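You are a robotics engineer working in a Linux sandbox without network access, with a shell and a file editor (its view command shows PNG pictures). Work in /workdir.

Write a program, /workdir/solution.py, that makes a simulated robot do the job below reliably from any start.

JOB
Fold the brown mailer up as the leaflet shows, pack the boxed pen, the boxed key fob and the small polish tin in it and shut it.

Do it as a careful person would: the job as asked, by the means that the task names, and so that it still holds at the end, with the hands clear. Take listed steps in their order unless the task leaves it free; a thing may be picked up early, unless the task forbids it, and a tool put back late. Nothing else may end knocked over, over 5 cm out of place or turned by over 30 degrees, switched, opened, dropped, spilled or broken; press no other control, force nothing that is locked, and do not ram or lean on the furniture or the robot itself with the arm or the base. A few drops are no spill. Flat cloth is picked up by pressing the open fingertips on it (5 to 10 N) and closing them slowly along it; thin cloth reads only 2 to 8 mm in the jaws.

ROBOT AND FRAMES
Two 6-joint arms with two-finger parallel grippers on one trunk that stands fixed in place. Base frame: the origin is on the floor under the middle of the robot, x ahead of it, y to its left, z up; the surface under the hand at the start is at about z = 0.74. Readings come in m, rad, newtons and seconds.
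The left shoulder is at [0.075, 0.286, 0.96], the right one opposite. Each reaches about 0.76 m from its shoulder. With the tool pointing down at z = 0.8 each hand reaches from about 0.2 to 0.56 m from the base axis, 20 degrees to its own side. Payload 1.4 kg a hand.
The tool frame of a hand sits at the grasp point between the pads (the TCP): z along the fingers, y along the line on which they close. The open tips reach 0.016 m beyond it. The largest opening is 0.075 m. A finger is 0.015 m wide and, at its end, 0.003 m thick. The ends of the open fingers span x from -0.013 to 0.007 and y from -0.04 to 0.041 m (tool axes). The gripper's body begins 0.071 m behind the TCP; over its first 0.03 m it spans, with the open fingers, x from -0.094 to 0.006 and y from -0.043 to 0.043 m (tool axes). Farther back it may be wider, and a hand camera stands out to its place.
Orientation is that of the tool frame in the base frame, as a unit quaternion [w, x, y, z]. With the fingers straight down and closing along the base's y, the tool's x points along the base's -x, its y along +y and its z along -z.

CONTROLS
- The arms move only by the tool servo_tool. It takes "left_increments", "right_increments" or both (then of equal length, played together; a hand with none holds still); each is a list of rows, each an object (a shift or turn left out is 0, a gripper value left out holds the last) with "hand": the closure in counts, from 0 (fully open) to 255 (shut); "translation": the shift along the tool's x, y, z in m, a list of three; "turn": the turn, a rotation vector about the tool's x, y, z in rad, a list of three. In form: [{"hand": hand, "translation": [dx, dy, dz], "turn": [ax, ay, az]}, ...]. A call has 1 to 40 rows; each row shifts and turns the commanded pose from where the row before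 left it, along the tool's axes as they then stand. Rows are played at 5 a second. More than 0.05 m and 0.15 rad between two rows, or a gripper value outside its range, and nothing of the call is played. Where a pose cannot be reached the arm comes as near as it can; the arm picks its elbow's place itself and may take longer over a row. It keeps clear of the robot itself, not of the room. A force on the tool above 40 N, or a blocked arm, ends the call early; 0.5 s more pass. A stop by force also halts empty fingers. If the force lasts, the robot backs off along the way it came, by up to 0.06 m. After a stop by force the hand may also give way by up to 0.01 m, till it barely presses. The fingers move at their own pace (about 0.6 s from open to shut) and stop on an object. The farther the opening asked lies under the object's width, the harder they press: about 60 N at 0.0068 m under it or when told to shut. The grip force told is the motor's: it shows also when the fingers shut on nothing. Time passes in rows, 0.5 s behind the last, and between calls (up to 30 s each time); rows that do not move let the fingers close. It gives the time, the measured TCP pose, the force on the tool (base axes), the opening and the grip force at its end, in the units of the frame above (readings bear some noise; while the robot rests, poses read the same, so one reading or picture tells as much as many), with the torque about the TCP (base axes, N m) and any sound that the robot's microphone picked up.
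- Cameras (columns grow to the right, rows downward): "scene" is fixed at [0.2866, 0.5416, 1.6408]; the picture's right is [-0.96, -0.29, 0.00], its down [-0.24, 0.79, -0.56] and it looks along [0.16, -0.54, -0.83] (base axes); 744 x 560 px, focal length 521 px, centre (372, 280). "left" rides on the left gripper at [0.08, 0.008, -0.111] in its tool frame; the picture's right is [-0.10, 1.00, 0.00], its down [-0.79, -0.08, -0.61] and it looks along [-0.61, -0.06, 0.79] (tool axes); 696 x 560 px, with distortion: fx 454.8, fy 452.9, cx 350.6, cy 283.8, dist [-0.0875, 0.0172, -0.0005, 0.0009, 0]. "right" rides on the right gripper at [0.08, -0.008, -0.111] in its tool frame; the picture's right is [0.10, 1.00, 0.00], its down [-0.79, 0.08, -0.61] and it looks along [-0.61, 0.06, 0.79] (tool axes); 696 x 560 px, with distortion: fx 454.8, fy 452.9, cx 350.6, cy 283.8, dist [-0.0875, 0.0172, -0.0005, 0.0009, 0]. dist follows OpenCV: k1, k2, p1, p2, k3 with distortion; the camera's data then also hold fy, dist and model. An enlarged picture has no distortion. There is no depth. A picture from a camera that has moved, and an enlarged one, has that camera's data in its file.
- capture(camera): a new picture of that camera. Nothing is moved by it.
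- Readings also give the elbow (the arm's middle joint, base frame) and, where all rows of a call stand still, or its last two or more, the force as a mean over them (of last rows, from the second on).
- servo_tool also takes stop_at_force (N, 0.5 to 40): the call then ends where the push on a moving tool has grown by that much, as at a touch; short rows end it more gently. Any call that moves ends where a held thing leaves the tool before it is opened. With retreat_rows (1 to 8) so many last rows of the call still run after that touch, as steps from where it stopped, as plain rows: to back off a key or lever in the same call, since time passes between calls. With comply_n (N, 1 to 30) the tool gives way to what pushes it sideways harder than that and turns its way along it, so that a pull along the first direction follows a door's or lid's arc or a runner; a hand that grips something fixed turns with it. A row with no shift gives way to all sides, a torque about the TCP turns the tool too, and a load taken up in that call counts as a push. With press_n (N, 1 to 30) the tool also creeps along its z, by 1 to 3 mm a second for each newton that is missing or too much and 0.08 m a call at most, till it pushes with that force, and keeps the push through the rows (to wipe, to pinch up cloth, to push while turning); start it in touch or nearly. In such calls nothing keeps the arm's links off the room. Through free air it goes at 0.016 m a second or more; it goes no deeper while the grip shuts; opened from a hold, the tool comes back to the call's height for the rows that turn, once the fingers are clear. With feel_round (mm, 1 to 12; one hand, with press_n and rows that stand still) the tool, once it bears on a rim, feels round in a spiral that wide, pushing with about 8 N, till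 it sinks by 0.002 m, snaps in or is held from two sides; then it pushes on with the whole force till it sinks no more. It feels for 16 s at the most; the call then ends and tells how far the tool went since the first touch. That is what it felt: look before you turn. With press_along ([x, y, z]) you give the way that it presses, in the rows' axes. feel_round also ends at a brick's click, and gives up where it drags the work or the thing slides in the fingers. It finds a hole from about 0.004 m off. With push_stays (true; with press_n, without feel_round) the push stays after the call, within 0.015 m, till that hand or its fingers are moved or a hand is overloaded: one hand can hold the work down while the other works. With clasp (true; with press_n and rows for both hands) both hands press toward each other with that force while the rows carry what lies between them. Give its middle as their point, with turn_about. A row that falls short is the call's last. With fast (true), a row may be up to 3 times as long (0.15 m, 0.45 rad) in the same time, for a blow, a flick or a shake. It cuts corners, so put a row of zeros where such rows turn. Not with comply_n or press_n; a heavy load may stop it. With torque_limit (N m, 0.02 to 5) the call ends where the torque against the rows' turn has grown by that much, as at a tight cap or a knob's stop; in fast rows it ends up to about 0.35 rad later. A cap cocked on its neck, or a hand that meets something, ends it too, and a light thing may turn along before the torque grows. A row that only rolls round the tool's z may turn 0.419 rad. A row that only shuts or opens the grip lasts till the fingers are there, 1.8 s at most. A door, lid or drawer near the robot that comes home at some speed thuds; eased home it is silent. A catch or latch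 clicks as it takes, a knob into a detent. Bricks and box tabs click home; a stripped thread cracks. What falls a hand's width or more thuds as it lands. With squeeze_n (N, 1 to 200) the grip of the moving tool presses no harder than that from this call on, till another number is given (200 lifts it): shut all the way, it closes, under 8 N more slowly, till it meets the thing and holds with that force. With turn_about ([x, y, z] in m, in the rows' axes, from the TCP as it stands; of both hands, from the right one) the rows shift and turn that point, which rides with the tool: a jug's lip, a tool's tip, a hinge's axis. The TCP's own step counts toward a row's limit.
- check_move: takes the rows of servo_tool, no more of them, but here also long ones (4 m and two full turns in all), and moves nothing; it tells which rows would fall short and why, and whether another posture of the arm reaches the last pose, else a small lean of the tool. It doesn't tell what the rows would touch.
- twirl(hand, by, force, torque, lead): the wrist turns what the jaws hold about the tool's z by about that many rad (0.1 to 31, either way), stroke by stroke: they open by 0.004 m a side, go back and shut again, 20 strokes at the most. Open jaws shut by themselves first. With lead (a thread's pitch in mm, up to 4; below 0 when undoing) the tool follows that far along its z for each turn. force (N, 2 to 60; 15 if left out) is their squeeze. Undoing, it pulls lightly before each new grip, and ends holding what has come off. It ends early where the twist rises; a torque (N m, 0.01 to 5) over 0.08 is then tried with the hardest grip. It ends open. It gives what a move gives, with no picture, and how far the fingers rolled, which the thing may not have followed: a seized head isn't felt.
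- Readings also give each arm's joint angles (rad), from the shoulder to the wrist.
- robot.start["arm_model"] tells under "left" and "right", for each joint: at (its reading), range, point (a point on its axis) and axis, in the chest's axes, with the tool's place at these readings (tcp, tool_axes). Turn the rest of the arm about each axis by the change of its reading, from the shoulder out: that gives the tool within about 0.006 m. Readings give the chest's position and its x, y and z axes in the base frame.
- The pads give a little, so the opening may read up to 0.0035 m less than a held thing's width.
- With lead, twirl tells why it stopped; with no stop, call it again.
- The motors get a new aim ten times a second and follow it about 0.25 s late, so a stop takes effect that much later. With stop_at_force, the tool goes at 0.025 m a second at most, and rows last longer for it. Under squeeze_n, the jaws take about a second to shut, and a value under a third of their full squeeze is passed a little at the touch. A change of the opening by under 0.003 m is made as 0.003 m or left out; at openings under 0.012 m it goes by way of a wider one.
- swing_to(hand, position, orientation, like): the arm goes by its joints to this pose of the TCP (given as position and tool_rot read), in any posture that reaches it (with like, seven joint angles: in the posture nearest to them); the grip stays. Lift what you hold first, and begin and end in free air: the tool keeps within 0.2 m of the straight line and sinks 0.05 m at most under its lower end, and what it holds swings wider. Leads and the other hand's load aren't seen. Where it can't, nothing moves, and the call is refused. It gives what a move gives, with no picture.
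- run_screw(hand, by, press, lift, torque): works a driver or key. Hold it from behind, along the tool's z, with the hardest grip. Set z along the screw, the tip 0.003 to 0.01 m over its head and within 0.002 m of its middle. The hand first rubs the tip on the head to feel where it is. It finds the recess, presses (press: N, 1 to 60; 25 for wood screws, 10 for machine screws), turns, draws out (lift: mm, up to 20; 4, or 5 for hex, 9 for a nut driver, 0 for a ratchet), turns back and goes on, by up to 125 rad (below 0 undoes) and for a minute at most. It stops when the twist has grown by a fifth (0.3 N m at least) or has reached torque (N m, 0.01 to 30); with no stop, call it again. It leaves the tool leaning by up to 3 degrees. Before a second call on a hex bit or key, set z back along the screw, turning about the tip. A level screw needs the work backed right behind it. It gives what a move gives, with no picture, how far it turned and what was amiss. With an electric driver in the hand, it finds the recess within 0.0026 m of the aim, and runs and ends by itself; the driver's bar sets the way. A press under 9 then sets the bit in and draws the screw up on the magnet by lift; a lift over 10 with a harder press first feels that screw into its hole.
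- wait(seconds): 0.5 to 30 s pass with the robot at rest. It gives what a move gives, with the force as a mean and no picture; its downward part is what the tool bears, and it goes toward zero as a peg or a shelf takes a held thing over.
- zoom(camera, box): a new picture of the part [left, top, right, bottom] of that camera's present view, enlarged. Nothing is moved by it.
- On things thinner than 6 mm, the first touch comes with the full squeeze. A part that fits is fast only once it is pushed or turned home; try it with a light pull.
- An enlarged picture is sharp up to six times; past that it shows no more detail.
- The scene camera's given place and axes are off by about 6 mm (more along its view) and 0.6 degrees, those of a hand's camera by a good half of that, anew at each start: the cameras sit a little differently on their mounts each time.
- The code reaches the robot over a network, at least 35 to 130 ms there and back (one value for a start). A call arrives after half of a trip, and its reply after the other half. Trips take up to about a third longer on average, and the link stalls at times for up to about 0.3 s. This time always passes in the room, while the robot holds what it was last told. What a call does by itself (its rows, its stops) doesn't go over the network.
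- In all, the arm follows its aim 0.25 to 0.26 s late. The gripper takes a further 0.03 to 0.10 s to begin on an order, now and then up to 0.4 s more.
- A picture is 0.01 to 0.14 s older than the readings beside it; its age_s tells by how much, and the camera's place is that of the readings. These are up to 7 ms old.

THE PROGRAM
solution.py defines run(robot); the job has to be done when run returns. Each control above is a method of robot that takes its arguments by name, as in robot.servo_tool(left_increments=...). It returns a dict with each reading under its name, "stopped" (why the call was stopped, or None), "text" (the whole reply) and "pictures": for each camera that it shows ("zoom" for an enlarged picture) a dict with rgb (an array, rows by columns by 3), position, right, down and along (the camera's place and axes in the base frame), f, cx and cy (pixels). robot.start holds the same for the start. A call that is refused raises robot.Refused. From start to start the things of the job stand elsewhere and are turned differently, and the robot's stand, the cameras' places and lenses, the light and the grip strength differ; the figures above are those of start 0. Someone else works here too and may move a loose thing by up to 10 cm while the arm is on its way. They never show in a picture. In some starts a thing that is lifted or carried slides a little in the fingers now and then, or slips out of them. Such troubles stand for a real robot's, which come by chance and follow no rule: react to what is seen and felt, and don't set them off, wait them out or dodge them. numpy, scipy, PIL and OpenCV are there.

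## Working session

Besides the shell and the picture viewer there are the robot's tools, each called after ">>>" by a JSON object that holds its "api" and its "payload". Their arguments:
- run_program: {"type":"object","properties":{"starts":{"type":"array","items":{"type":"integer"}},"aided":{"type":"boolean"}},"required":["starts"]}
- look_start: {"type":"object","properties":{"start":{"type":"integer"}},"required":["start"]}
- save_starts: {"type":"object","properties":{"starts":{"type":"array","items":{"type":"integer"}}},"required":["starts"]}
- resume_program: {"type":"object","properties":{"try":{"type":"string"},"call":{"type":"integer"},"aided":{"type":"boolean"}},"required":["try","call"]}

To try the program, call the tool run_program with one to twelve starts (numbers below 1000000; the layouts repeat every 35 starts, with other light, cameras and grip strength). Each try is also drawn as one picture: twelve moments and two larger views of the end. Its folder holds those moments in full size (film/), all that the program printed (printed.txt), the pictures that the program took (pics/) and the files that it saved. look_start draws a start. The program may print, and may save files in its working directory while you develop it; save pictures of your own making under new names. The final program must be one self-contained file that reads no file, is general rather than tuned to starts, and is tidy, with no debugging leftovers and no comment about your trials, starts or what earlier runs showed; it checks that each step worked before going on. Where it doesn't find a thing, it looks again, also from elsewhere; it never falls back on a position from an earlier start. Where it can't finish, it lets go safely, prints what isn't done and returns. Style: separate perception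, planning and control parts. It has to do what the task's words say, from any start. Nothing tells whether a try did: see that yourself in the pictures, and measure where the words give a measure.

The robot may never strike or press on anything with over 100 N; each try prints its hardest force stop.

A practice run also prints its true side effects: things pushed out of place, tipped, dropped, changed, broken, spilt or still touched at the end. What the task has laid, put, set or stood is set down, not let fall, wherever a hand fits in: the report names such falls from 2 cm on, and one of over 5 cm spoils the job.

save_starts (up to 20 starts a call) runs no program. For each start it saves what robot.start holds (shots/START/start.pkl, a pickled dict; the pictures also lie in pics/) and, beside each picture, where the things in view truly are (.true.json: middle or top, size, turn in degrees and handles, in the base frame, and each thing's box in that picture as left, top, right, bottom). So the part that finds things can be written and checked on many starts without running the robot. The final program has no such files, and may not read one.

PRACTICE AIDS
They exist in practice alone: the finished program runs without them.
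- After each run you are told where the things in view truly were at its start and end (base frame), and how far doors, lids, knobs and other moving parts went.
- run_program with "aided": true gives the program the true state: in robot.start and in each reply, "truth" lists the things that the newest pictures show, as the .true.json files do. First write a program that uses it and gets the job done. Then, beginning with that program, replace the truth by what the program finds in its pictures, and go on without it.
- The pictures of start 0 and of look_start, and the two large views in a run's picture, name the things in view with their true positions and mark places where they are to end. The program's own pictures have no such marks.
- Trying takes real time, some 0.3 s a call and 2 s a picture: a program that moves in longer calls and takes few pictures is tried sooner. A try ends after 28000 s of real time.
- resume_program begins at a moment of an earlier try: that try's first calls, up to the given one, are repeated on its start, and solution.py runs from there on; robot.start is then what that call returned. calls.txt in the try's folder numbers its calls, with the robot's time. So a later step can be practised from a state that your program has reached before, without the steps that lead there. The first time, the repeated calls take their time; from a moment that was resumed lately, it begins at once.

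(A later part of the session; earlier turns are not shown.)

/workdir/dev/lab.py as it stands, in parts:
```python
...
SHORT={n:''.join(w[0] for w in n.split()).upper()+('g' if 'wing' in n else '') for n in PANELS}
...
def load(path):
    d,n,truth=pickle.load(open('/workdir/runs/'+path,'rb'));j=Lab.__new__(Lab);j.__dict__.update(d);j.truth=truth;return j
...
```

```bash
cd /workdir && awk '/^LOOK 695/,/^LOOK 841/' runs/092_start9/log.txt | sed -e 's/| real.*//' | cut -c1-200
```

```text
LOOK 695 1364s sh0.90 n784 d2 (0.426 0.156 10.6) r0 FW69 BW66 L7 LFE85 LBE81 LOW41 LWT19 LIW-2 RFE80 RBE80 ROW41 RWT18 RIW4 | true LIW3 
PLAN fold up the back wall 0.77
    Hook left 91 z [ 0.9 -7.  -7.1] x [-0.8  7.  -7.1] spot [234.5 119.5   0. ] f0.25
    Press right 0 z [ 5.3  3.  -7.9] x [-8.4  0.5 -5.4] spot [-10.  30.   3.] f0.00
  confirm 698 1370s sh0.92 n380 d0
  in 708 1388s [-1.   0.6 -4.5] F[0.2 0.  0.5] k1.0 FW69 BW67 L8 LBE80
  stage 80 709 1390s [-3.4 -0.1 -3.8] F[ 0.7 -0.3  1. ] k1.0 FW69 BW82 L8 LBE80
  stage 91 710 1392s [ 0.8 -0.3 -2.5] F[-0.7 -0.4  1.7] k0.5 FW69 BW91 L11 LBE87 LLWg2
  off 712 1396s [ 2.4  0.9 -2. ] F[-0.5  0.1  2.7] k0.6 FW69 BW69 LBE80 RBE80
LOOK 719 1409s sh0.90 n743 d1 (0.426 0.157 10.5) r0 FW70 BW69 L8 LFE85 LBE81 LOW40 LWT17 RFE81 RBE80 ROW41 RWT17 RIW6 | true  
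PLAN roll the right inner wall over 0.55
    Roll right 228 z [ 7.1 -0.  -7.1] x [-7.1  0.  -7.1] spot [  15. -228.    0.] f0.00
    FrontClamp left 0 z [ 0.3 -3.8 -9.2] x [ 0.   9.2 -3.8] spot [-63.  50.  46.] f0.00
  confirm 723 1422s sh0.93 n414 d1
  clamped 0.0024 727 1428s [ 4.7 -0.9 -1.3] F[-0.9  0.4  2.6] k0.0 FW88 BW68 L8
  in 734 1439s [ 4.8 -1.3  4.6] F[-1.3  0.1 -0.3] k1.0 FW88 ROW38 RWT31 RIW8
  stage 63 735 1440s [3.5 5.1 5. ] F[-1.5 -0.4 -0.1] k1.0 FW88 ROW66 RWT26 RIW6
  stage 82 736 1442s [2.1 2.7 4.5] F[ 0.1  0.3 -1.4] k0.5 FW88 ROW83 RWT26 RIW6
  stage 108 737 1444s [1.3 3.2 3.7] F[-0.2  0.4 -1.2] k0.5 FW88 ROW90 RWT35 RIW9
  stage 138 738 1446s [1.7 0.9 6.1] F[-0.5  0.2 -1.7] k0.5 FW88 ROW90 RWT48 RIW14
  stage 168 739 1447s [3.3 2.8 5.9] F[ 0.3 -0.2 -4.2] k0.8 FW88 ROW90 RWT50 RIW38
  stage 198 740 1449s [5.1 7.5 7.4] F[ 0.1 -1.6 -3.5] k1.0 FW88 BW68 ROW90 RWT35 RIW76
  stage 228 741 1450s [ 7.2 17.  14.8] F[ 0.4 -3.7 -4.6] k1.3 FW88 BW68 ROW90 RWT26 RIW95
  settled 743 1452s [ 6.8 13.7 12.4] F[ 0.5 -6.1 -5.9] k1.8 FW88 BW68 ROW89 RWT23 RIW100
  pinch 0.0418 749 1461s [14.4 18.  21.9] F[ 0.4 -1.6 -6.1] k1.8 FW87 BW69 ROW90 RWT18 RIW110
  pinch 0.0414 750 1464s [14.6 17.7 21.8] F[ 0.1 -1.6 -5.9] k1.8 FW87 BW70 ROW90 RWT19 RIW110
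  pinch 0.0407 751 1467s [14.6 17.4 21.8] F[ 0.1 -1.6 -5.8] k1.8 FW87 BW70 ROW90 RWT19 RIW110
  pinch 0.0389 752 1470s [14.7 16.6 21.6] F[ 0.1 -1.5 -5.9] k1.8 FW87 BW71 ROW90 RWT20 RIW111
  pinch 0.0383 753 1473s [14.7 16.3 21.5] F[ 0.4 -1.3 -6.4] k1.8 FW87 BW72 ROW90 RWT21 RIW111
  pinch 0.0363 754 1476s [15.1 15.9 22.3] F[-0.2 -1.3 -5.5] k1.8 FW87 BW72 ROW90 RWT23 RIW111
  pinch 0.0343 755 1479s [15.1 15.  22.1] F[-0.  -1.2 -5.7] k1.8 FW87 BW73 ROW90 RWT25 RIW112
  pinch 0.0315 756 1482s [15.1 13.7 21.8] F[ 0.1 -1.  -5.8] k1.8 FW87 BW74 ROW90 RWT27 RIW113
  pinch 0.0286 757 1486s [15.3 12.6 21.7] F[ 1.6 -0.1 -6.3] k1.8 FW87 BW75 ROW90 RWT30 RIW114
  pinch 0.0244 758 1489s [15.4 10.6 21.5] F[ 2.1  0.3 -7. ] k1.8 FW87 BW76 ROW90 RWT35 RIW115
  pinch 0.0202 759 1492s [15.3  8.9 21.2] F[ 2.4  0.6 -7.4] k1.8 FW87 BW78 ROW90 RWT40 RIW117
  pinch 0.0165 760 1495s [15.1  7.3 21.2] F[ 2.8  0.9 -7.9] k1.8 FW87 BW79 ROW90 RWT46 RIW117
  TROUBLE the right inner wall does not go down 760 1495s 
LOOK 771 1515s sh0.89 n705 d9 (0.432 0.160 11.4) r0 FW73 BW74 L7 LFE85 LBE81 LOW40 LWT12 LIW5 RFE83 RBE79 ROW51 RWT26 RIW69 | true  
PLAN fold up the back wall 0.76
    Hook left 91 z [ 0.2 -2.6 -9.7] x [ 0.6 -9.6  2.6] spot [234.5 119.5   0. ] f0.50
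    Press right 0 z [ 5.4  2.9 -7.9] x [-8.4  0.6 -5.5] spot [-10.  30.   3.] f0.00
  confirm 774 1525s sh0.91 n305 d0
  in 783 1544s [-0.8  0.3 -3.9] F[-0.2  0.3  0.8] k1.0 FW72 BW75 L8 LBE80
  stage 84 784 1545s [-2.9  0.8 -5.2] F[0.3 0.2 0.3] k1.0 FW72 BW85 L10 LBE80 LLWg2
  stage 91 785 1547s [ 3.1  0.7 -4.1] F[-1.   0.7  0.6] k0.5 FW72 BW89 L11 LBE85 LLWg4
  off 787 1551s [ 2.2  0.6 -0.8] F[-0.6  1.   3. ] k1.1 FW72 BW77 L9 LBE80 RBE80
LOOK 794 1560s sh0.89 n686 d2 (0.434 0.161 11.3) r0 FW72 BW77 L9 LFE85 LBE81 LOW39 LWT15 LIW3 RFE84 RBE79 ROW48 RWT44 RIW50 | true RIW70 
PLAN roll the right inner wall over 0.64
    Roll right 228 z [ 7.1 -0.  -7. ] x [-7.   0.  -7.1] spot [  15. -228.    0.] f0.00
    FrontClamp left 0 z [ 0.3 -3.8 -9.2] x [ 0.   9.2 -3.8] spot [-63.  50.  46.] f0.00
  confirm 798 1573s sh0.89 n329 d1
  clamped 0.0026 802 1579s [ 5.7 -0.9  1.6] F[-0.7 -0.4 -0.7] k0.0 FW86 BW74 L8
  in 809 1591s [0.6 1.8 1.7] F[-0.1 -0.3 -0.1] k1.0 FW87 ROW48 RWT25 RIW70
  stage 80 810 1593s [1.5 9.  0.8] F[-0.5 -0.2 -0.6] k1.0 FW87 ROW51 RWT26 RIW72
  stage 109 811 1595s [ 3.3 -6.8  5.4] F[ 4.1  1.8 -7.3] k0.5 FW87 ROW43 RWT30 RIW83
  stage 139 812 1596s [  3.2 -15.3   0.7] F[ 1.3  2.7 -5.5] k0.6 FW87 ROW26 RWT32 RIW89
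  stage 169 813 1598s [  3.3 -16.5   0.9] F[-0.8  1.2 -2.2] k0.5 FW87 ROW17 RWT33 RIW92
  stage 199 814 1600s [  3.4 -13.5  -0.1] F[-0.2  0.9 -2. ] k0.5 FW87 ROW9 RWT33 RIW95
  stage 228 815 1601s [ -0.4 -13.7  -4.7] F[-1.3  0.3  0.3] k0.5 FW87 RWT32 RIW91
  settled 817 1603s [-1.9 -8.7 -5.4] F[-1.7  1.5 -0.2] k0.5 FW87 RWT36 RIW99
  pinch 0.0022 823 1612s [ 1.   1.5 -0.2] F[-0.2 -0.2  0.2] k0.5 FW87 BW74 ROW13 RWT34 RIW115
  press 10 0.0130 827 1617s [2.8 2.8 1.5] F[-1.4 -1.6 -7.8] k0.5 FW87 BW74 ROW2 RWT36 RIW116
  press 16 0.0130 828 1618s [3.7 3.6 2.5] F[ -0.2  -1.6 -13.9] k0.5 FW88 BW74 ROW2 RWT36 RIW116
  press 22 0.0130 829 1619s [4.4 4.  2.8] F[  1.   -1.4 -20.6] k0.5 FW88 BW74 ROW2 RWT36 RIW115
   FORCE 830 {'right': 30}
  press 28 0.0130 830 1620s [ 1.8  2.  -3.3] F[  3.   -0.9 -25.8] k0.5 FW88 BW74 ROW2 RWT36 RIW115
LOOK 841 1644s sh0.86 n806 d10 (0.440 0.162 12.4) r0 FW73 BW74 L8 LFE85 LBE81 LOW41 LWT12 LIW3 RFE84 RBE81 ROW11 RWT38 RIW61 | true  
```

```bash
cd /workdir && awk '/^PLAN fold up the left wall/{f=1} f' runs/092_start0/log.txt | sed -e 's/| real.*//' | cut -c1-200 | tail -n +14 | head -75
```

```text
  stage 30 768 1579s [ -1.3 -10.6  -3.8] F[-0.8  0.7 -6.4] k1.0 FW63 BW64 LWT7 LIW-2
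  off 770 1583s [0.8 1.5 0.6] F[-0.5  0.1 -0.3] k0.5 FW63 BW64 LWT7 LIW-2
LOOK 777 1595s sh0.94 n946 d0 (0.419 0.150 5.1) r0 FW63 BW65 L7 LFE85 LBE82 LWT5 RFE82 RBE80 ROW44 RWT17 RIW6 | true  
PLAN fold up the left wall 1.31
    Hook left 30 z [-0.  -2.4 -9.7] x [-10.  -0.   0.] spot [-30. 249.   0.] f0.90
    Press right 0 z [ 1.2  1.8 -9.8] x [-9.8  1.8 -0.9] spot [-30. -30.   3.] f0.00
  confirm 780 1600s sh0.87 n344 d1
  in 794 1621s [-2.8  2.3  1.3] F[-0.1 -5.3 -1.1] k1.0 FW63 BW64 LWT7 LIW-2
  stage 30 795 1623s [-3.1 -7.8 -5.7] F[-0.8 -0.1 -4.6] k1.0 FW63 BW64 LOW12 LWT40 LIW14
  off 797 1627s [0.4 0.6 1.5] F[-0.6  0.1 -0.7] k0.7 FW63 BW64 LWT15
LOOK 804 1639s sh0.94 n945 d0 (0.419 0.150 5.1) r0 FW63 BW65 L7 LFE85 LBE81 LWT11 LIW2 RFE82 RBE80 ROW44 RWT17 RIW6 | true  
PLAN fold up the left wall 0.41
    Hook left 105 z [ 0.  -5.  -8.7] x [-10.  -0.  -0.] spot [  0. 249.   0.] f0.15
    Press right 0 z [ 5.5  5.3 -6.4] x [-7.8  5.9 -1.8] spot [10. 30.  3.] f0.00
  confirm 807 1645s sh0.93 n349 d2
  in 817 1662s [-6.2  0.6 -1.3] F[-0.  -1.4 -0.1] k1.0 FW63 BW64 LWT15
  stage 20 818 1664s [-1.8  3.  -0.1] F[ 0. -1.  1.] k1.0 FW63 BW64 LOW15 LWT30 LIW7
  stage 37 819 1666s [-2.4  1.7 -0.1] F[ 0.1 -1.5  0. ] k1.3 FW63 BW64 LOW29 LWT33 LIW8
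  stage 53 820 1667s [-2.1 -0.5  1.5] F[ 0.2 -1.2  0.5] k1.5 FW63 BW64 LOW46 LWT33 LIW8
  stage 69 821 1669s [-4.   0.2  1.8] F[-1.1 -0.9  0.7] k1.4 FW63 BW64 LOW61 LWT32 LIW8
  stage 85 822 1670s [-2.  -1.   3.9] F[-0.  -1.  -0.5] k1.4 FW63 BW64 LOW78 LWT30 LIW8
  stage 105 823 1672s [-1.2 -2.7  3.4] F[-0.3 -1.1 -1.2] k1.3 FW63 BW64 LOW88 LWT32 LIW8
  settled 824 1673s [ 0.1 -2.8  0.6] F[-0.9  0.  -0.2] k1.2 FW63 BW64 LOW88 LWT32 LIW9
  off 826 1677s [-0.9  0.8  0.9] F[-0.4 -0.2  0.7] k1.2 FW63 BW64 LOW43 LWT17
LOOK 833 1691s sh0.92 n925 d0 (0.419 0.150 5.1) r0 FW64 BW65 L8 LFE85 LBE81 LOW43 LWT11 LIW6 RFE79 RBE80 ROW44 RWT19 RIW4 | true LWT17 
PLAN fold up the back wall 0.81
    Hook left 91 z [ 2.9 -2.1 -9.3] x [ 1.4 -9.6  2.6] spot [234.5 119.5   0. ] f0.00
    Press right 0 z [ 3.5  5.  -7.9] x [-9.1 -0.3 -4.2] spot [-30.  30.   3.] f0.00
  confirm 836 1697s sh0.93 n398 d1
  in 846 1712s [-2.5  1.5 -1.7] F[ 0.1 -0.  -1.1] k1.0 FW63 BW66 L8 LBE81
  stage 78 847 1714s [-5.2  0.8 -2. ] F[-0.4  0.1 -0.4] k1.0 FW63 BW81 L8 LBE81
  stage 91 848 1716s [-2.2  1.  -0.1] F[ 0.1 -0.4 -0.8] k0.5 FW63 BW91 L12 LBE88 LLWg4
  off 850 1720s [-1.3  0.7  1. ] F[-0.7 -0.   0.3] k0.5 FW63 BW67 L8 LBE81 RBE80
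LOOK 857 1731s sh0.93 n939 d1 (0.419 0.151 5.0) r0 FW63 BW67 L8 LFE85 LBE81 LOW41 LWT11 LIW7 RFE79 RBE80 ROW40 RWT19 RIW5 | true LWT17 
PLAN fold up the back wall 0.87
    Hook left 91 z [ 0.3 -2.6 -9.7] x [ 1.  -9.6  2.6] spot [234.5 119.5   0. ] f0.00
    Press right 0 z [ 3.5  5.  -7.9] x [-9.1 -0.3 -4.2] spot [-30.  80.   3.] f0.00
  confirm 860 1736s sh0.90 n354 d2
  in 870 1752s [-3.   1.5 -0.2] F[ 0.1 -0.3 -0.1] k1.0 FW63 BW69 L8 LBE81
  stage 81 871 1754s [-5.3  0.2 -1.3] F[-0.  -0.   0.2] k1.0 FW63 BW84 L8 LBE81
  stage 91 872 1756s [-1.6  0.4 -1.2] F[-0.8  0.1  0.4] k0.5 FW63 BW91 L12 LBE87 LLWg2
  off 874 1760s [-0.8 -0.4  3.5] F[-1.2  1.1  3. ] k0.5 FW63 BW71 L9 LBE81
LOOK 881 1771s sh0.93 n952 d0 (0.419 0.151 5.0) r0 FW63 BW71 L8 LFE85 LBE81 LOW41 LWT15 LIW3 RFE78 RBE80 ROW40 RWT19 RIW5 | true  
PLAN roll the right inner wall over 0.56
    Roll right 228 z [ 7.1  0.  -7.1] x [-7.1 -0.  -7.1] spot [  15. -228.    0.] f0.00
    FrontClamp left 0 z [ 0.3 -3.8 -9.2] x [ 0.   9.2 -3.8] spot [-63.  50.  46.] f0.00
  confirm 884 1781s sh0.94 n376 d1
  clamped 0.0024 888 1787s [1.3 0.4 1.4] F[-0.1 -0.3 -1.5] k0.0 FW87 BW70 L9
  in 895 1798s [ 6.8 -3.7  4.8] F[-2.4  0.4  2. ] k1.0 FW88 ROW38 RWT28 RIW7
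  stage 63 896 1800s [5.9 5.4 5.3] F[-1.2 -0.1  0.9] k1.0 FW88 ROW65 RWT26 RIW6
  stage 86 897 1802s [4.3 1.3 3.4] F[-1.5  0.   0.7] k0.5 FW88 ROW85 RWT26 RIW6
  stage 111 898 1804s [4.2 1.8 3.7] F[-1.2  0.4  0.3] k0.5 FW88 ROW90 RWT35 RIW10
  stage 141 899 1805s [6.1 0.5 4.9] F[-1.7  0.2  0.1] k0.6 FW88 ROW90 RWT52 RIW16
  stage 171 900 1807s [7.1 2.1 6.9] F[-2.  -0.7 -0.9] k0.8 FW88 ROW90 RWT51 RIW41
  stage 201 901 1808s [7.6 6.6 8.5] F[-1.3 -2.  -1.9] k1.1 FW88 BW70 ROW90 RWT36 RIW80
  stage 228 902 1810s [10.1 15.6 15.2] F[-1.1 -4.1 -3.6] k1.4 FW88 BW70 ROW89 RWT28 RIW96
  settled 904 1812s [ 9.1 13.2 12.9] F[-3.1 -6.8 -2.8] k2.0 FW88 BW70 ROW89 RWT25 RIW100
  pinch 0.0364 910 1821s [18.  17.4 22.3] F[-1.5 -1.7 -4.3] k2.0 FW88 BW72 ROW90 RWT23 RIW112
  pinch 0.0343 911 1824s [18.4 16.6 22.5] F[-0.5 -0.9 -4.1] k2.0 FW88 BW73 ROW90 RWT24 RIW112
  pinch 0.0323 912 1827s [18.4 15.7 22.4] F[-0.5 -0.8 -4.1] k2.0 FW88 BW74 ROW90 RWT27 RIW112
  pinch 0.0286 913 1830s [17.9 14.5 21.9] F[ 0.7  0.5 -6.4] k2.0 FW88 BW75 ROW90 RWT30 RIW114
  pinch 0.0241 914 1834s [17.7 12.9 21.2] F[ 1.2  1.1 -7.4] k2.0 FW88 BW76 ROW90 RWT35 RIW115
  pinch 0.0194 915 1837s [17.5 11.1 21. ] F[ 1.6  1.4 -7.9] k2.0 FW88 BW78 ROW90 RWT41 RIW116
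  pinch 0.0146 916 1840s [17.3  8.8 20.8] F[ 1.9  1.8 -8.4] k2.0 FW88 BW79 ROW90 RWT48 RIW118
  pinch 0.0082 917 1843s [17.3  6.4 20.2] F[ 2.   2.1 -8.6] k2.0 FW88 BW80 ROW90 RWT54 RIW124
  press 10 0.0116 921 1848s [16.9  6.5 12.1] F[-2.4 -4.4 -8.5] k2.0 FW88 BW82 ROW90 RWT55 RIW121
  press 16 0.0109 922 1850s [16.9  6.6 12.6] F[  0.7  -3.1 -14.6] k2.0 FW88 BW82 ROW90 RWT58 RIW119
  press 22 0.0105 923 1852s [16.1  5.3 10.6] F[  1.5  -3.3 -19.8] k2.0 FW88 BW82 ROW90 RWT66 RIW112
   FORCE 924 {'right': 30}
  press 28 0.0133 924 1853s [15.2  5.9  6.9] F[  0.9  -4.8 -24.3] k2.0 FW88 BW83 ROW90 RWT70 RIW105
LOOK 935 1874s sh0.88 n894 d9 (0.423 0.153 6.8) r0 FW81 BW78 L7 LFE85 LBE81 LOW40 LWT18 RFE81 RBE79 ROW49 RWT37 RIW75 | true  
PLAN roll the right inner wall over 0.60
    Roll right 228 z [ 6.7  0.  -7.4] x [-7.4  0.  -6.7] spot [  15. -228.    0.] f0.00
    FrontClamp left 0 z [ 0.3 -3.8 -9.2] x [ 0.   9.2 -3.8] spot [-63.  50.  46.] f0.00
  confirm 938 1884s sh0.93 n317 d1
```

```bash
cd /workdir && cat > dev/tr.py <<'E'
import sys,pickle,glob
sys.path.insert(0,'/workdir/dev')
from lab import *
run,lo,hi=sys.argv[1],int(sys.argv[2]),int(sys.argv[3])
for f in sorted(glob.glob(f'/workdir/runs/{run}/looks/*.pkl')):
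    r=pickle.load(open(f,'rb'))
    if lo<=r['n']<=hi:
        t=r['truth'];print(r['n'],r['tag'],' '.join('%s%.1f'%(SHORT[n],t[n]['now']) for n in HINGES if n in t and (len(sys.argv)<5 or SHORT[n] in sys.argv[4:])), t.get('brown mailer',{}).get('middle'))
E
python3 dev/tr.py 092_start9 760 975 BW FW L; grep -E 'clamped' runs/092_start9/log.txt; for s in 17 5; do grep -E '^(PLAN|LOOK)|TROUBLE|!!|FORCE|SOUND' runs/092_start$s/log.txt | sed -e 's/| real.*//' | tail -12| cut -c1-190 | uniq; done
```

```text
771 look FW72.6 L7.7 None
774 confirm FW72.6 BW73.5 L7.7 None
794 look FW72.5 L8.9 None
798 confirm FW72.5 BW76.5 L8.9 None
841 look FW72.6 BW73.9 L8.5 None
844 confirm FW72.6 BW73.9 L8.5 None
862 look FW72.4 L8.8 None
866 confirm FW72.4 BW76.8 L8.8 None
909 look FW72.6 L8.5 None
912 confirm FW72.6 BW73.2 L8.5 None
930 look FW72.5 BW76.5 L8.9 None
933 confirm FW72.5 BW76.5 L8.9 None
975 look FW72.6 L8.6 None
  clamped 0.0024 727 1428s [ 4.7 -0.9 -1.3] F[-0.9  0.4  2.6] k0.0 FW88 BW68 L8
  clamped 0.0026 802 1579s [ 5.7 -0.9  1.6] F[-0.7 -0.4 -0.7] k0.0 FW86 BW74 L8
  clamped 0.0024 870 1703s [6.2 0.3 1.4] F[-0.6 -0.3 -0.2] k0.0 FW87 BW74 L8
  clamped 0.0024 937 1812s [ 3.8  0.2 -1.4] F[-1.2  0.4  1.9] k0.0 FW87 BW74 L9
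LOOK 722 1458s sh0.88 n795 d0 (0.405 0.227 1.1) r0 FW62 BW72 L15 LFE84 LBE85 LOW42 LWT7 LIW10 RFE83 RBE79 ROW47 RWT5 RIW8 | true RWT10 RIW3 
PLAN fold up the back wall 0.76
LOOK 746 1502s sh0.90 n818 d1 (0.405 0.227 1.2) r0 FW62 BW75 L15 LFE84 LBE85 LOW41 LWT11 LIW6 RFE83 RBE79 ROW47 RWT8 RIW5 | true  
PLAN roll the right inner wall over -inf
  TROUBLE the arms find no way 746 1502s 
LOOK 753 1510s sh0.91 n830 d0 (0.405 0.227 1.2) r0 FW62 BW76 L15 LFE84 LBE85 LOW41 LWT13 LIW5 RFE83 RBE78 ROW47 RWT11 | true  
PLAN roll the right inner wall over -inf
  TROUBLE the arms find no way 753 1510s 
LOOK 760 1518s sh0.90 n820 d0 (0.405 0.227 1.1) r0 FW62 BW76 L15 LFE84 LBE86 LOW41 LWT13 LIW4 RFE83 RBE79 ROW47 RWT14 | true RIW3 
PLAN roll the right inner wall over -inf
  TROUBLE the arms find no way 760 1518s 
LOOK 767 1526s sh0.91 n823 d0 (0.405 0.227 1.2) r0 FW62 BW76 L15 LFE84 LBE85 LOW41 LWT13 LIW4 RFE83 RBE78 ROW46 RWT12 | true  
PLAN roll the right inner wall over -inf
  TROUBLE the arms find no way 838 1723s 
LOOK 845 1758s sh0.83 n713 d0 (0.379 0.350 -4.2) r0 FW62 BW67 L9 LFE80 LBE82 LOW38 LWT9 LIW6 RFE81 RBE81 ROW51 RIW14 | true RWT9 RIW4 
PLAN fold up the back wall -inf
  TROUBLE the arms find no way 845 1758s 
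LOOK 852 1792s sh0.82 n718 d0 (0.379 0.350 -4.2) r0 FW62 BW66 L9 LFE80 LBE82 LOW39 LWT8 LIW7 RFE81 RBE81 ROW51 RWT7 RIW6 | true  
PLAN fold up the back wall -inf
  TROUBLE the arms find no way 852 1792s 
LOOK 859 1827s sh0.85 n739 d0 (0.379 0.350 -4.3) r0 FW62 BW66 L9 LFE80 LBE82 LLWg3 LOW38 LWT9 LIW7 RFE81 RBE81 ROW50 RWT9 RIW4 | true  
PLAN roll the right inner wall over -inf
  TROUBLE the arms find no way 859 1827s 
LOOK 866 1850s sh0.86 n739 d0 (0.379 0.350 -4.2) r0 FW62 BW66 L9 LFE80 LBE82 LLWg2 LOW39 LWT10 LIW5 RFE81 RBE81 ROW50 RWT13 | true RWT9 
```

```bash
cd /workdir && cat src/ctl.py; sed -n 276,292p src/job.py
```

```text
from moves import *
from see import *
# ======================================================================================================================
# Control of the arms
# ======================================================================================================================

LINK_MASSES = ((1, 0.9, 0.08, 1.09), (2, 0.8, 0.2, 1.27), (3, 0.47, 0.38, 1.3), (4, 0.4, 0.42, 1.284),
               (5, 0.7, 0.48, 1.28))
PLAY = np.array([0.15, 0.11, 0.05, 0.04, 0.13, 0.14]) * DEG
DROOP = np.array([0, 0.003, 0.003, 0, 0, 0])


class Arm:
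    """Turns true tool poses into commands for soft joints with friction, and readings into true tool poses."""
    contact = Z * TIP

    def __init__(self, hand, chain, reply):
        self.hand, self.chain, self.nominal = hand, chain, Chain(hand)
        self.mount, self.load, self.opening = camera_mount(hand), np.zeros(3), OPEN
        self.lead, self.slack = np.zeros(6), np.zeros(6)
        self.motors = np.delete(reply[f'{hand}_joint angles'], 2)
        self.read(reply)
        self.command, self.goal = self.reading, self.tool

    def read(self, reply):
        w, x, y, z = reply[f'{self.hand}_tool_rot']
        self.reading = pose(Rotation.from_quat([x, y, z, w]).as_matrix(), reply[f'{self.hand}_position'])
        self.width = reply[f'{self.hand}_width']
        motors = np.delete(reply[f'{self.hand}_joint angles'], 2)
        tool, weights = self.nominal.tool(motors), np.repeat([4, 0.8], 3)
        error = np.r_[self.reading[:3, 3] - tool[:3, 3], rotvec(self.reading[:3, :3] @ tool[:3, :3].T)]
        jacobian = self.nominal.jacobian(motors) * weights[:, None]
        motors = motors + np.linalg.solve(jacobian.T @ jacobian + np.eye(6), jacobian.T @ (error * weights))
        moved = motors - self.motors
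        self.slack = np.clip(self.slack + np.where(np.abs(moved) > 0.0015, moved / PLAY, 0), -1, 1)
        self.motors = motors

    def relax(self):
        """Take the present pose for the goal, with no load."""
        self.load, self.lead = np.zeros(3), np.zeros(6)
        self.goal = self.tool

    def weight(self, joints):
        """Torque of the arm's own weight on each joint."""
        links, (points, directions) = self.nominal.links(joints), self.nominal.joint_lines(joints)
        torque = np.zeros(6)
        for k, mass, x, z in LINK_MASSES:
            levers = apply(links[k], [x, 0.3 * self.chain.sign, z]) - points[:k + 1]
            torque[:k + 1] -= 9.81 * mass * np.cross(directions[:k + 1], levers)[:, 2]
        return torque

    def friction(self, joints):
        """How far each joint's aim has to lead it before it moves."""
        return np.array([7, 2.3 * abs(self.weight(joints)[1]), 19, 14, 15, 15]) * 1e-3

    def effort(self, force, joints=None):
        return self.chain.effort(self.motors if joints is None else joints, force, self.contact)

    @property
    def joints(self):
        return self.motors + FLEX * (self.weight(self.motors) - self.effort(self.load)) - PLAY * self.slack

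    @property
    def tool(self):
        return self.chain.tool(self.joints)

    @property
    def camera(self):
        return self.tool @ self.mount

    def error(self):
        """How far the fingertips are from their goal."""
        return apply(self.tool, Z * TIP) - apply(self.goal, Z * TIP)

    def spheres(self):
        return arm_spheres(self.chain, self.chain.solve(self.goal)[0], self.opening)

    def aims(self, path, forces):
        """Aims for the motors that take the tool along the path while it pushes with the forces."""
        aims, previous = [], self.chain.solve(self.goal)[0]
        for joints, force in zip(self.chain.solve(np.array(path))[0], forces):
            self.lead, previous = np.clip(self.lead + (joints - previous) / 0.002, -1, 1), joints
            aims.append(joints + self.lead * (self.friction(joints) + PLAY) - FLEX * self.weight(joints) - DROOP
                        + self.effort(force, joints) * (1 / GAINS + FLEX))
        self.goal, self.load = path[-1], np.array(forces[-1], float)
        return aims

    def felt(self):
        """The force with which the fingertips push, from how far the moving joints trail their aims."""
        friction = self.friction(self.motors)
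        trailing = self.nominal.solve(self.command)[0] + DROOP - self.motors - self.slack * friction
        yielding = self.effort(np.eye(3)) / GAINS[:, None]
        return np.linalg.lstsq(yielding / friction[:, None], trailing / friction, rcond=None)[0]

    def give(self, direction):
        """How far the fingertips yield along the direction for each newton."""
        return self.effort(direction) ** 2 @ (1 / GAINS + FLEX)

    def nudge(self):
        """An aim that takes each joint the rest of its way to the goal."""
        aim, friction = self.nominal.solve(self.command)[0], self.friction(self.motors)
        error = self.chain.solve(self.goal)[0] - self.joints
        way, off = np.sign(error), np.abs(error) > np.repeat([0.0015, 0.004], 3)
        still = self.motors + self.effort(self.load) / GAINS
        self.lead = np.where(off, way, self.lead)
        return np.where(off, still + way * np.maximum((aim - still) * way, 0.85 * friction) + 0.8 * error, aim)


class Body:
    """Both arms and the cameras."""

    def __init__(self, robot, world):
        self.robot, self.world = robot, world
        self.arms = {hand: Arm(hand, world.chains[hand], robot.start) for hand in HANDS}
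        self.clicks = 0

    def call(self, name, **arguments):
        try:
            return getattr(self.robot, name)(**arguments)
        except self.robot.Refused as refusal:
            raise Trouble(f'{name} was refused: {refusal}') from refusal

    def drive(self, name, **arguments):
        reply = self.call(name, **arguments)
        for arm in self.arms.values():
            arm.read(reply)
        self.clicks += str(reply.get('heard', '')).count('click')
        return reply

    def send(self, aims, widths=(), again=True, **options):
        """Play lists of motor aims and of openings, all equally long, by hand."""
        widths, steps = dict(widths), {hand: [] for hand in aims}
        previous = {hand: self.arms[hand].nominal.solve(self.arms[hand].command)[0] for hand in aims}
        for k in range(len(next(iter(aims.values())))):
            aim = {hand: np.clip(aims[hand][k], LOWEST + 0.005, HIGHEST - 0.005) for hand in aims}
            for parts in range(1, 40):
                tools = {hand: self.arms[hand].nominal.tool(np.linspace(previous[hand], aim[hand], parts + 1))
                         for hand in aims}
                if all(np.all(np.less(gap(*pair), (0.048, 0.145))) for way in tools.values() for pair in zip(way, way[1:])):
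                    break
            for hand in aims:
                steps[hand] += [(tool, widths[hand][k] if hand in widths else None) for tool in tools[hand][1:]]
            previous = aim
        for first in range(0, len(next(iter(steps.values()))), 40):
            rows = {f'{hand}_increments': [self.row(self.arms[hand], *step) for step in steps[hand][first:first + 40]]
                    for hand in aims}
            reply = self.drive('servo_tool', **rows, **options)
            short = [f'{key}: {value}' for key, value in reply.items() if 'out of reach' in key]
            if reply['stopped'] or short:
                wanted = {hand: [self.arms[hand].nominal.solve(self.arms[hand].command)[0]] for hand in aims}
                near = all(gap(self.arms[hand].command, self.arms[hand].reading)[0] < 0.05 for hand in aims)
                affected = HANDS if reply['stopped'] else aims
                for hand in affected:
                    self.regain(hand)
                if again and near and not reply['stopped']:
                    self.send(wanted, again=False)
                    continue
                for hand in affected:
                    self.arms[hand].relax()
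                raise Trouble(reply['stopped'] or short[0])

    @staticmethod
    def row(arm, tool, width):
        step, arm.command = untwist(inv(arm.command) @ tool), tool
        row = {'translation': step[:3].tolist(), 'turn': step[3:].tolist()}
        if width is not None:
            row['hand'], arm.opening = int(round(255 * (1 - width / OPEN))), width
        return row

    def regain(self, hand):
        """After a call that ended early or fell short, make the commanded pose a known one again."""
        arm = self.arms[hand]
        arm.command = arm.reading
        x, y, z, w = Rotation.from_matrix(arm.command[:3, :3]).as_quat()
        with suppress(Trouble):
            self.drive('swing_to', hand=hand, position=arm.command[:3, 3].tolist(), orientation=[w, x, y, z])

    def follow(self, hand, path, force=(0, 0, 0), width=None, **options):
        """Move through the poses, one a row; force and width are one value or one for each pose."""
        aims = self.arms[hand].aims(path, np.broadcast_to(force, (len(path), 3)))
        self.send({hand: aims}, {} if width is None else {hand: np.broadcast_to(width, len(path))}, **options)

    def go(self, hand, *tools, step=0.01, **options):
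        self.follow(hand, line(self.arms[hand].goal, tools, step), **options)

    def bear(self, hand, force):
        """Change the tool's push gradually."""
        arm = self.arms[hand]
        self.follow(hand, [arm.goal] * 3, np.linspace(arm.load, force, 4)[1:])

    def grip(self, hand, width, **options):
        arm = self.arms[hand]
        self.follow(hand, [arm.goal] * 4, arm.load, width, **options)

    def pinch(self, hand, squeeze, rows=6):
        """Shut the fingers with that force."""
        arm = self.arms[hand]
        self.follow(hand, [arm.goal] * rows, arm.load, 0, squeeze_n=squeeze)
        arm.opening = arm.width

    def settle(self, hand, tolerance=0.0015, tries=3):
        arm = self.arms[hand]
        for _ in range(tries):
            if np.linalg.norm(arm.error()) > tolerance:
                self.send({hand: [arm.nudge()]})

    def travel(self, hand, tool, width=None, cargo=()):
        """Go to a pose through free air."""
        arm, others = self.arms[hand], self.arms[OTHER[hand]].spheres()
        start, goal = arm.chain.solve(np.array([arm.goal, tool]))[0]
        legs = route(self.world, hand, start, goal, max(width or 0, arm.opening), others, cargo)
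        joints = np.concatenate([np.r_[leg[:-2:2], leg[-2:]] for leg in legs])
        self.follow(hand, list(arm.chain.tool(joints)), width=width)
        if gap(arm.tool, tool)[0] > 0.04:
            self.regain(hand)
            arm.relax()
            raise Trouble(f'the {hand} hand did not arrive')

    def look(self, camera):
        return View(self.call('capture', camera=camera)['pictures'][camera])

    def zoom(self, camera, box):
        return View(self.call('zoom', camera=camera, box=[int(edge) for edge in box])['pictures']['zoom'])
            body.settle(hand, 0.002, 2)
            body.go(hand, there, step=0.004)
            body.bear(hand, move.push(move.start))
        self.note('in', move)

    def sweep(self, move):
        """Follow the panel's arc in stages; returns the angle at which the finger stopped."""
        arm, angles, trim = self.arms[move.hand], [move.start], np.zeros(3)
        pace, stage_rows = (0.012, 16) if move.on_table else (0.008, 6)
        while (left := abs(move.end - angles[-1])) > 1e-6:
            angles.append(angles[-1] + move.way * min(pace / np.linalg.norm(move.lever(angles[-1])) / DEG, 6, left))
        for stage in np.array_split(angles[1:], len(angles) // stage_rows + 1):
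            self.body.follow(move.hand, [shift(trim) @ move.at(move.loaded(angle)) for angle in stage],
                             [move.push(angle) for angle in stage])
            error, ahead = arm.error() + trim, move.ahead(stage[-1])
            self.note('stage %.0f' % stage[-1], move, trim)
            if isinstance(move, Hook) and error @ move.inward(stage[-1]) > 0.012 or np.linalg.norm(error) > 0.028:
```

```bash
cd /workdir && cat > dev/sum.sh <<'E'
#!/bin/bash
# compact story of a run: one line per step
awk '/^PLAN/{sub(/^PLAN /,"");gsub(/ the /," ");p=p" "$0} /TROUBLE|!!|SOUND|^geo.Trouble|Error|^DONE|^ITEMS/{print substr($0,1,170)} /^LOOK/{sub(/\| real.*/,"");gsub(/ (L|R)(WT|IW|LWg|FE|BE|OW)-?[0-9] /," ");gsub(/ (L|R)(WT|IW|LWg|FE|BE|OW)-?[0-9] /," ");gsub(/ TF-?[0-9] /," ");gsub(/ n[0-9]+ /," ");gsub(/ r0 /," ");sub(/\| true *$/,"");gsub(/LFE[789][0-9] LBE[789][0-9] /,"le ");gsub(/RFE[789][0-9] RBE[789][0-9] /,"re ");gsub(/0\./,".");sub(/^LOOK/,"");print p">"$0;p=""}' /workdir/runs/$1/log.txt
E
chmod +x dev/sum.sh; for s in 11 17 ; do echo == $s; dev/sum.sh 092_start$s; done
```

```text
== 11
> 38 100s sh.98 d0 (.377 .245 -8.2) 
ITEMS pen (0.391 -0.170 64.5) fob (0.404 -0.096 67.5) tin (0.521 -0.160 0.0) board (0.436 -0.149 64.5) []
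 fold up back wall -inf drag 0.00> 71 154s sh.98 d29 (.379 .215 14.6) 
 fold up back wall 0.64> 98 203s sh.97 d9 (.379 .215 14.6) r8 BW10 L-2 
 fold up back wall 0.64> 126 264s sh.94 d1 (.379 .216 14.5) BW31 
 lift front wall 0.92 drag 0.00> 150 316s sh.95 d8 (.404 .221 11.5) BW31 
 lift front wall -inf drag 0.00> 178 372s sh.94 d7 (.412 .220 9.0) BW31 
 lift front wall 1.14> 208 431s sh.92 d61 (.430 .270 14.6) FW16 BW31 RFE29 
 fold up back wall 0.41> 240 492s sh.87 d1 (.430 .270 14.8) FW16 BW78 L10 RFE31 
 fold up front wall 0.48> 263 537s sh.83 d0 (.430 .270 14.8) FW45 BW78 L10 RFE28 
 fold up front wall 0.58> 287 586s sh.82 d41 (.452 .278 8.1) FW52 BW77 L10 RFE28 
 fold up front wall 0.57> 311 634s sh.88 d39 (.474 .283 1.8) FW53 BW76 L10 RFE27 
 fold up front wall 0.67> 334 678s sh.87 d29 (.491 .284 -2.7) FW55 BW75 L10 RFE27 
 fold up front wall 0.61> 356 724s sh.89 d13 (.498 .285 -4.7) FW56 BW75 L10 RFE27 
 fold up front wall 0.70> 378 768s sh.91 d56 (.530 .284 -13.8) FW59 BW72 L10 RFE26 
geo.Trouble: could not fold up the front wall
== 17
> 39 109s sh.97 d1 (.331 .100 2.8) r1 BW2 
ITEMS pen (0.399 -0.255 40.5) tin (0.275 -0.213 0.0) fob (0.353 -0.313 40.5) board (0.352 -0.253 40.5) []
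 fold up back wall 1.23> 74 185s sh.93 d9 (.332 .100 2.9) r9 FW2 BW11 L-3 
 fold up back wall 0.69> 103 252s sh.93 d0 (.331 .100 2.8) BW34 
 lift front wall 0.76 drag 0.00> 127 299s sh.95 d17 (.411 .141 7.8) BW31 L-2 
 lift front wall 1.21> 158 357s sh.94 d3 (.408 .142 7.6) FW15 BW31 
 fold up back wall 0.34> 192 419s sh.91 d1 (.409 .142 7.6) FW15 BW78 L16 RIW2 
 fold up front wall 0.51> 216 464s sh.85 d11 (.413 .143 1.0) FW39 BW77 L16 
 fold up front wall 0.59> 242 510s sh.86 d1 (.414 .144 1.0) FW79 BW77 L16 RFE-5 
 fold in right back ear 0.27 drag 0.00> 268 577s sh.88 d5 (.419 .144 6.5) FW79 BW77 L15 RFE-5 
 fold in right back ear 0.37> 292 628s sh.91 d1 (.420 .143 6.5) FW79 BW61 L15 LIW-7 RBE78 
 fold in right front ear 0.65> 316 672s sh.92 d5 (.422 .143 7.5) FW79 BW61 L14 LIW-3 RFE15 RBE78 
 fold in right front ear 0.77> 345 721s sh.91 d0 (.422 .143 7.4) FW62 BW61 L15 LIW-5 re 
 fold up back wall 0.82> 371 777s sh.92 d0 (.422 .143 7.4) FW62 BW66 L13 re 
 fold in left back ear 0.32> 402 842s sh.93 d1 (.422 .144 7.4) FW62 BW57 L13 LBE86 re 
 fold up front wall 0.84> 426 886s sh.93 d0 (.422 .144 7.4) FW75 BW57 L13 LBE85 re 
 fold in left front ear 0.58> 455 949s sh.94 d3 (.424 .145 7.2) FW62 BW58 L13 le re 
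 fold up back wall 0.80> 482 1002s sh.94 d0 (.424 .145 7.2) FW62 BW62 L13 le re 
 fold up right wall 0.98> 508 1045s sh.92 d0 (.424 .145 7.2) FW63 BW62 L13 le re 
 fold up right wall 0.72> 538 1094s sh.93 d0 (.424 .145 7.3) FW62 BW62 L13 le re ROW45 
 fold up left wall 1.31> 563 1140s sh.92 d1 (.424 .145 7.3) FW62 BW62 L13 le re ROW45 RWT10 
 fold up left wall 1.26> 588 1187s sh.93 d0 (.424 .145 7.3) FW62 BW62 L13 le re ROW44 RWT13 
 fold up left wall 0.50> 619 1242s sh.89 d0 (.424 .145 7.3) FW62 BW62 L13 le LOW45 LWT10 re ROW45 RWT10 
 fold up back wall 0.83> 644 1296s sh.91 d1 (.424 .145 7.2) FW62 BW66 L14 le LOW44 LIW14 re ROW40 RWT13 
 fold up back wall 0.88> 667 1351s sh.89 d1 (.425 .145 7.3) FW62 BW70 L14 le LOW44 LIW17 re ROW40 
  TROUBLE the right inner wall is stuck 687 1391s 
 roll right inner wall over 0.19> 698 1408s sh.88 d88 (.405 .226 1.1) FW62 BW69 L14 le LOW43 LIW17 re ROW51 
 fold up back wall 0.66> 722 1458s sh.88 d0 (.405 .227 1.1) FW62 BW72 L15 le LOW42 LIW10 re ROW47 | true RWT10 
 fold up back wall 0.76> 746 1502s sh.90 d1 (.405 .227 1.2) FW62 BW75 L15 le LOW41 LWT11 re ROW47 
  TROUBLE the arms find no way 746 1502s 
 roll right inner wall over -inf> 753 1510s sh.91 d0 (.405 .227 1.2) FW62 BW76 L15 le LOW41 LWT13 re ROW47 RWT11 
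  TROUBLE the arms find no way 753 1510s 
 roll right inner wall over -inf> 760 1518s sh.90 d0 (.405 .227 1.1) FW62 BW76 L15 le LOW41 LWT13 re ROW47 RWT14 
  TROUBLE the arms find no way 760 1518s 
 roll right inner wall over -inf> 767 1526s sh.91 d0 (.405 .227 1.2) FW62 BW76 L15 le LOW41 LWT13 re ROW46 RWT12 
geo.Trouble: could not roll the right inner wall over; the arms find no way
```

```bash
cd /workdir && sed -i 's|gsub(/0\\./,".");||' dev/sum.sh && awk '/^LOOK 178/,/^LOOK 208/' runs/092_start11/log.txt | sed -e 's/| real.*//' | cut -c1-170;  awk '/^LOOK 240/,/^LOOK 311/' runs/092_start11/log.txt | sed -e 's/| real.*//' | cut -c1-170; echo; awk '/^LOOK 96/,/^LOOK 126/' runs/092_start9/log.txt | sed -e 's/| real.*//' | cut -c1-170;awk '/^LOOK 182/,/^LOOK 209/' runs/092_start9/log.txt | sed -e 's/| real.*//' | cut -c1-170
```

```text
LOOK 178 372s sh0.94 n947 d7 (0.412 0.220 9.0) r0 BW31 TF-2 LWT4 LIW-4 RIW-2 | true  
PLAN lift the front wall 1.14
    Rock left 14 z [ 8.2  2.  -5.4] x [-5.   7.2 -4.8] spot [160.  20.   3.] f0.39
    Prop right 42 z [ 6.5  2.3 -7.2] x [ 0.5 -9.6 -2.6] spot [-131.5  -75.     0. ] f0.00
    Press left 0 z [-3.9 -1.5 -9.1] x [-1.  -9.7  2.1] spot [-10. -80.   3.] f0.00
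  confirm 181 379s sh0.93 n380 d0
  in 184 383s [ 1.1 -0.2  1.6] F[-0.8 -0.1  0.6] k1.0 BW31
  stage 14 185 385s [-0.6  0.   0.2] F[-0.5  0.   0.2] k1.0 BW30
  under 190 397s [-0.2  1.3 -1. ] F[ 0.  -0.7  1.8] k1.0 FW2 BW32
  off 192 401s [ 1.1  1.5 -3.5] F[-3.1 -0.5  1.1] k1.2 BW32
  stage 42 199 416s [13.4  4.8 15. ] F[-0.3 -0.4  0.3] k1.0 FW16 BW31 RFE27
  off 201 420s [ 0.1  0.7 -4.7] F[-0.9 -0.6  1. ] k0.5 FW16 BW31 RFE27
LOOK 208 431s sh0.92 n812 d61 (0.430 0.270 14.6) r0 FW16 BW31 LWT4 LIW-4 RFE29 RWT-2 RIW2 | true  
LOOK 240 492s sh0.87 n812 d1 (0.430 0.270 14.8) r0 FW16 BW78 L10 LWT2 LIW-2 RFE31 RBE-2 RWT2 RIW-2 | true  
PLAN fold up the front wall 0.48
    Hook right 90 z [ 4.7  4.6 -7.5] x [ 1.7 -8.8 -4.3] spot [-131.5  -40.     0. ] f0.15
    Press left 0 z [ 3.  -3.  -9.1] x [-9.4  0.9 -3.4] spot [-10.  30.   3.] f0.00
  confirm 243 500s sh0.90 n383 d0
  in 251 515s [-1.4  2.4  0.5] F[ 0.6 -0.3 -0. ] k1.0 FW16 BW79 RFE27
  stage 46 252 517s [-2.4 -0.3 -2.1] F[ 3.9  1.1 -1.7] k1.0 FW45 BW79 RFE27
  stage 70 253 518s [-0.5 -0.2  1.3] F[3.  0.2 0.7] k1.1 FW70 BW79 RFE27
  stage 90 254 520s [-0.  -0.2  1.5] F[ 2.9 -0.1  0.1] k1.1 FW90 BW79 RFE27
  off 256 524s [-0.1 -2.  -6. ] F[-1.9 -1.4  1.6] k1.1 FW44 BW79 RFE27
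LOOK 263 537s sh0.83 n754 d0 (0.430 0.270 14.8) r0 FW45 BW78 L10 LWT2 LIW-3 RFE28 RWT2 RIW-3 | true  
PLAN fold up the front wall 0.58
    Hook left 154 z [ 2.6 -0.  -9.7] x [-0. 10. -0.] spot [-131.5  -40.     0. ] f0.00
    Press right 0 z [ 2.6  5.5 -7.9] x [-9.6  0.5 -2.8] spot [  20. -165.    3.] f0.00
  confirm 266 549s sh0.83 n384 d0
  in 275 565s [-0.9 -0.6  1.3] F[ 0.7  0.1 -0.8] k1.0 FW44 BW79 RFE27
  stage 75 276 566s [ 1.5 -0.3  0.9] F[ 1.9 -0.1  1.1] k1.0 FW77 BW79 RFE27
  stage 105 277 568s [-7.   1.5  1.2] F[ 4.7  0.1 -2.8] k0.9 FW95 BW78 RFE27
  stage 135 278 570s [-18.1   8.8  -4.1] F[ 6.4 -1.1 -4.1] k1.2 FW95 BW77 RFE26
  off 280 574s [ 3.3 -0.3 -0.3] F[-1.7 -0.9  4.6] k1.2 FW51 BW77 RFE26
LOOK 287 586s sh0.82 n746 d41 (0.452 0.278 8.1) r0 FW52 BW77 L10 LBE-2 LWT4 LIW-4 RFE28 RBE-2 RWT2 RIW-2 | true  
PLAN fold up the front wall 0.57
    Hook left 154 z [ 2.5 -2.6 -9.3] x [ 0.7  9.7 -2.5] spot [-131.5  -40.     0. ] f0.00
    Press right 0 z [ 3.8  4.8 -7.9] x [-6.9 -4.2 -5.8] spot [  20. -165.    3.] f0.00
  confirm 290 600s sh0.89 n459 d1
  in 299 616s [-0.7 -0.5  0.8] F[ 0.8  0.  -0.8] k1.0 FW51 BW77 RFE26
  stage 82 300 618s [0.5 0.  0.9] F[ 2.3 -0.   0.1] k1.0 FW83 BW77 RFE26
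  stage 112 301 619s [-9.4  3.6 -1. ] F[ 4.8 -0.5 -3.2] k1.0 FW95 BW77 RFE26
  stage 136 302 621s [-19.3   5.9  -6.4] F[ 6.5 -0.9 -4.9] k1.3 FW95 BW76 RFE26
  off 304 625s [ 4.1  0.9 -0.2] F[-1.4  0.8  3.9] k1.3 FW53 BW76 RFE26
LOOK 311 634s sh0.88 n830 d39 (0.474 0.283 1.8) r0 FW53 BW76 L10 RFE27 RIW-2 | true  

LOOK 96 220s sh0.95 n950 d1 (0.386 0.119 27.1) r0 BW35 LWT-3 LIW3 | true  
PLAN lift the front wall 1.21
    Rock left 18 z [ 1.8 -5.8 -8. ] x [-5.6  6.1 -5.7] spot [160.  20.   3.] f0.71
    Prop right 42 z [ 5.7  0.  -8.2] x [ -0. -10.  -0.] spot [-131.5  -75.     0. ] f0.00
    Press left 0 z [-1.9 -3.8 -9.1] x [-2.   9.2 -3.4] spot [ 10. -80.   3.] f0.00
  confirm 100 236s sh0.96 n386 d1
  in 104 241s [2.5 1.1 2.2] F[ 0.4 -1.  -1.7] k1.0 BW34
  stage 18 105 243s [-0.5  1.7  0.8] F[ 0.1 -0.3 -0.2] k1.0 BW33
  under 108 250s [-0.2  0.7  0.5] F[ 0.1 -0.2  0.1] k1.0 BW34
  off 110 255s [ 1.2 -0.3 -0.5] F[-0.5  0.4  0.6] k1.7 BW34
  stage 42 117 265s [6.  5.7 7.1] F[ 2.5  0.4 -0. ] k1.0 FW26 BW32
  off 119 269s [ 1.  -0.  -1.3] F[-0.7  0.1  0.7] k0.8 FW26 BW32
LOOK 126 281s sh0.93 n832 d62 (0.425 0.156 23.9) r0 FW25 BW34 L-3 LWT-7 LIW7 RWT-4 RIW3 | true  
LOOK 182 404s sh0.93 n901 d1 (0.414 0.172 6.9) r0 FW26 BW78 L9 LFE2 LBE-2 LWT-4 LIW3 RFE2 RWT3 RIW-5 | true  
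PLAN fold up the front wall 0.54
    Hook left 154 z [ 4.8 -2.6 -8.4] x [ 1.3  9.7 -2.2] spot [-131.5  -75.     0. ] f0.00
    Press right 0 z [ 3.7  4.9 -7.9] x [-9.1 -0.  -4.2] spot [  20. -165.    3.] f0.00
  confirm 185 416s sh0.94 n320 d1
  in 196 437s [ 0.1 -3.2  1.6] F[-0.2  0.8  0.4] k1.0 FW26 BW78
  stage 62 197 439s [-0.1  0.6 -2.6] F[1.2 0.5 2.8] k1.0 FW59 BW78
  stage 98 198 440s [-5.2  6.3 -1.4] F[ 5.2 -1.1 -3. ] k1.0 FW83 BW77
  stage 128 199 442s [2.4 3.2 2.4] F[ 3.8 -1.  -4.3] k1.3 FW122 BW77
  stage 154 200 444s [-14.8   2.7  -1. ] F[  9.2  -2.  -10. ] k1.2 FW140 BW76 LFE-6 RFE-7
  off 202 448s [ 0.6 -2.1 -0.9] F[-1.5  1.   1.8] k1.2 FW72 BW76
LOOK 209 459s sh0.88 n841 d44 (0.439 0.179 -0.5) r0 FW73 BW77 L9 LWT-5 LIW5 RWT3 RIW-3 | true  
```

```bash
cd /workdir && ls runs/092_start11 runs/092_start11/pics | head -30; ls runs/092_start11/pics | wc -l; sed -n 184,203p runs/092_start11/calls.txt | cut -c1-160; cat dev/mont.py
```

```text
runs/092_start11:
calls.txt
ck
film
film.png
log.txt
looks
pics
printed.txt
solution.py

runs/092_start11/pics:
000_left.json
000_left.png
000_right.json
000_right.png
000_scene.json
000_scene.png
004_scene.json
004_scene.png
005_zoom.json
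005_zoom.png
009_left.json
009_left.png
012_left.json
012_left.png
014_left.json
014_left.png
017_left.json
017_left.png
188
184 383.3 s servo_tool
185 384.7 s servo_tool
186 392.9 s servo_tool
187 394.7 s servo_tool
188 395.5 s servo_tool
189 396.3 s servo_tool
190 397.1 s servo_tool
191 399.3 s servo_tool
192 401.1 s servo_tool
193 407.1 s servo_tool
194 408.7 s servo_tool
195 409.7 s servo_tool
196 411.9 s servo_tool
197 413.1 s servo_tool
198 414.3 s servo_tool
199 415.5 s servo_tool
200 417.9 s servo_tool
201 419.7 s servo_tool
202 420.9 s servo_tool
203 422.8 s servo_tool
import sys,glob
from PIL import Image,ImageDraw
# usage: mont.py out cols width files...
out,cols,w=sys.argv[1],int(sys.argv[2]),int(sys.argv[3]); fs=sys.argv[4:]
ims=[Image.open(f).convert('RGB') for f in fs]; h=int(w*ims[0].size[1]/ims[0].size[0])
W=Image.new('RGB',(cols*w,((len(ims)+cols-1)//cols)*h))
for k,i in enumerate(ims):
    i=i.resize((w,h),Image.LANCZOS); ImageDraw.Draw(i).text((3,3),fs[k].split('/')[-1][:-4],fill=(255,255,0)); W.paste(i,((k%cols)*w,(k//cols)*h))
W.save(out)
```

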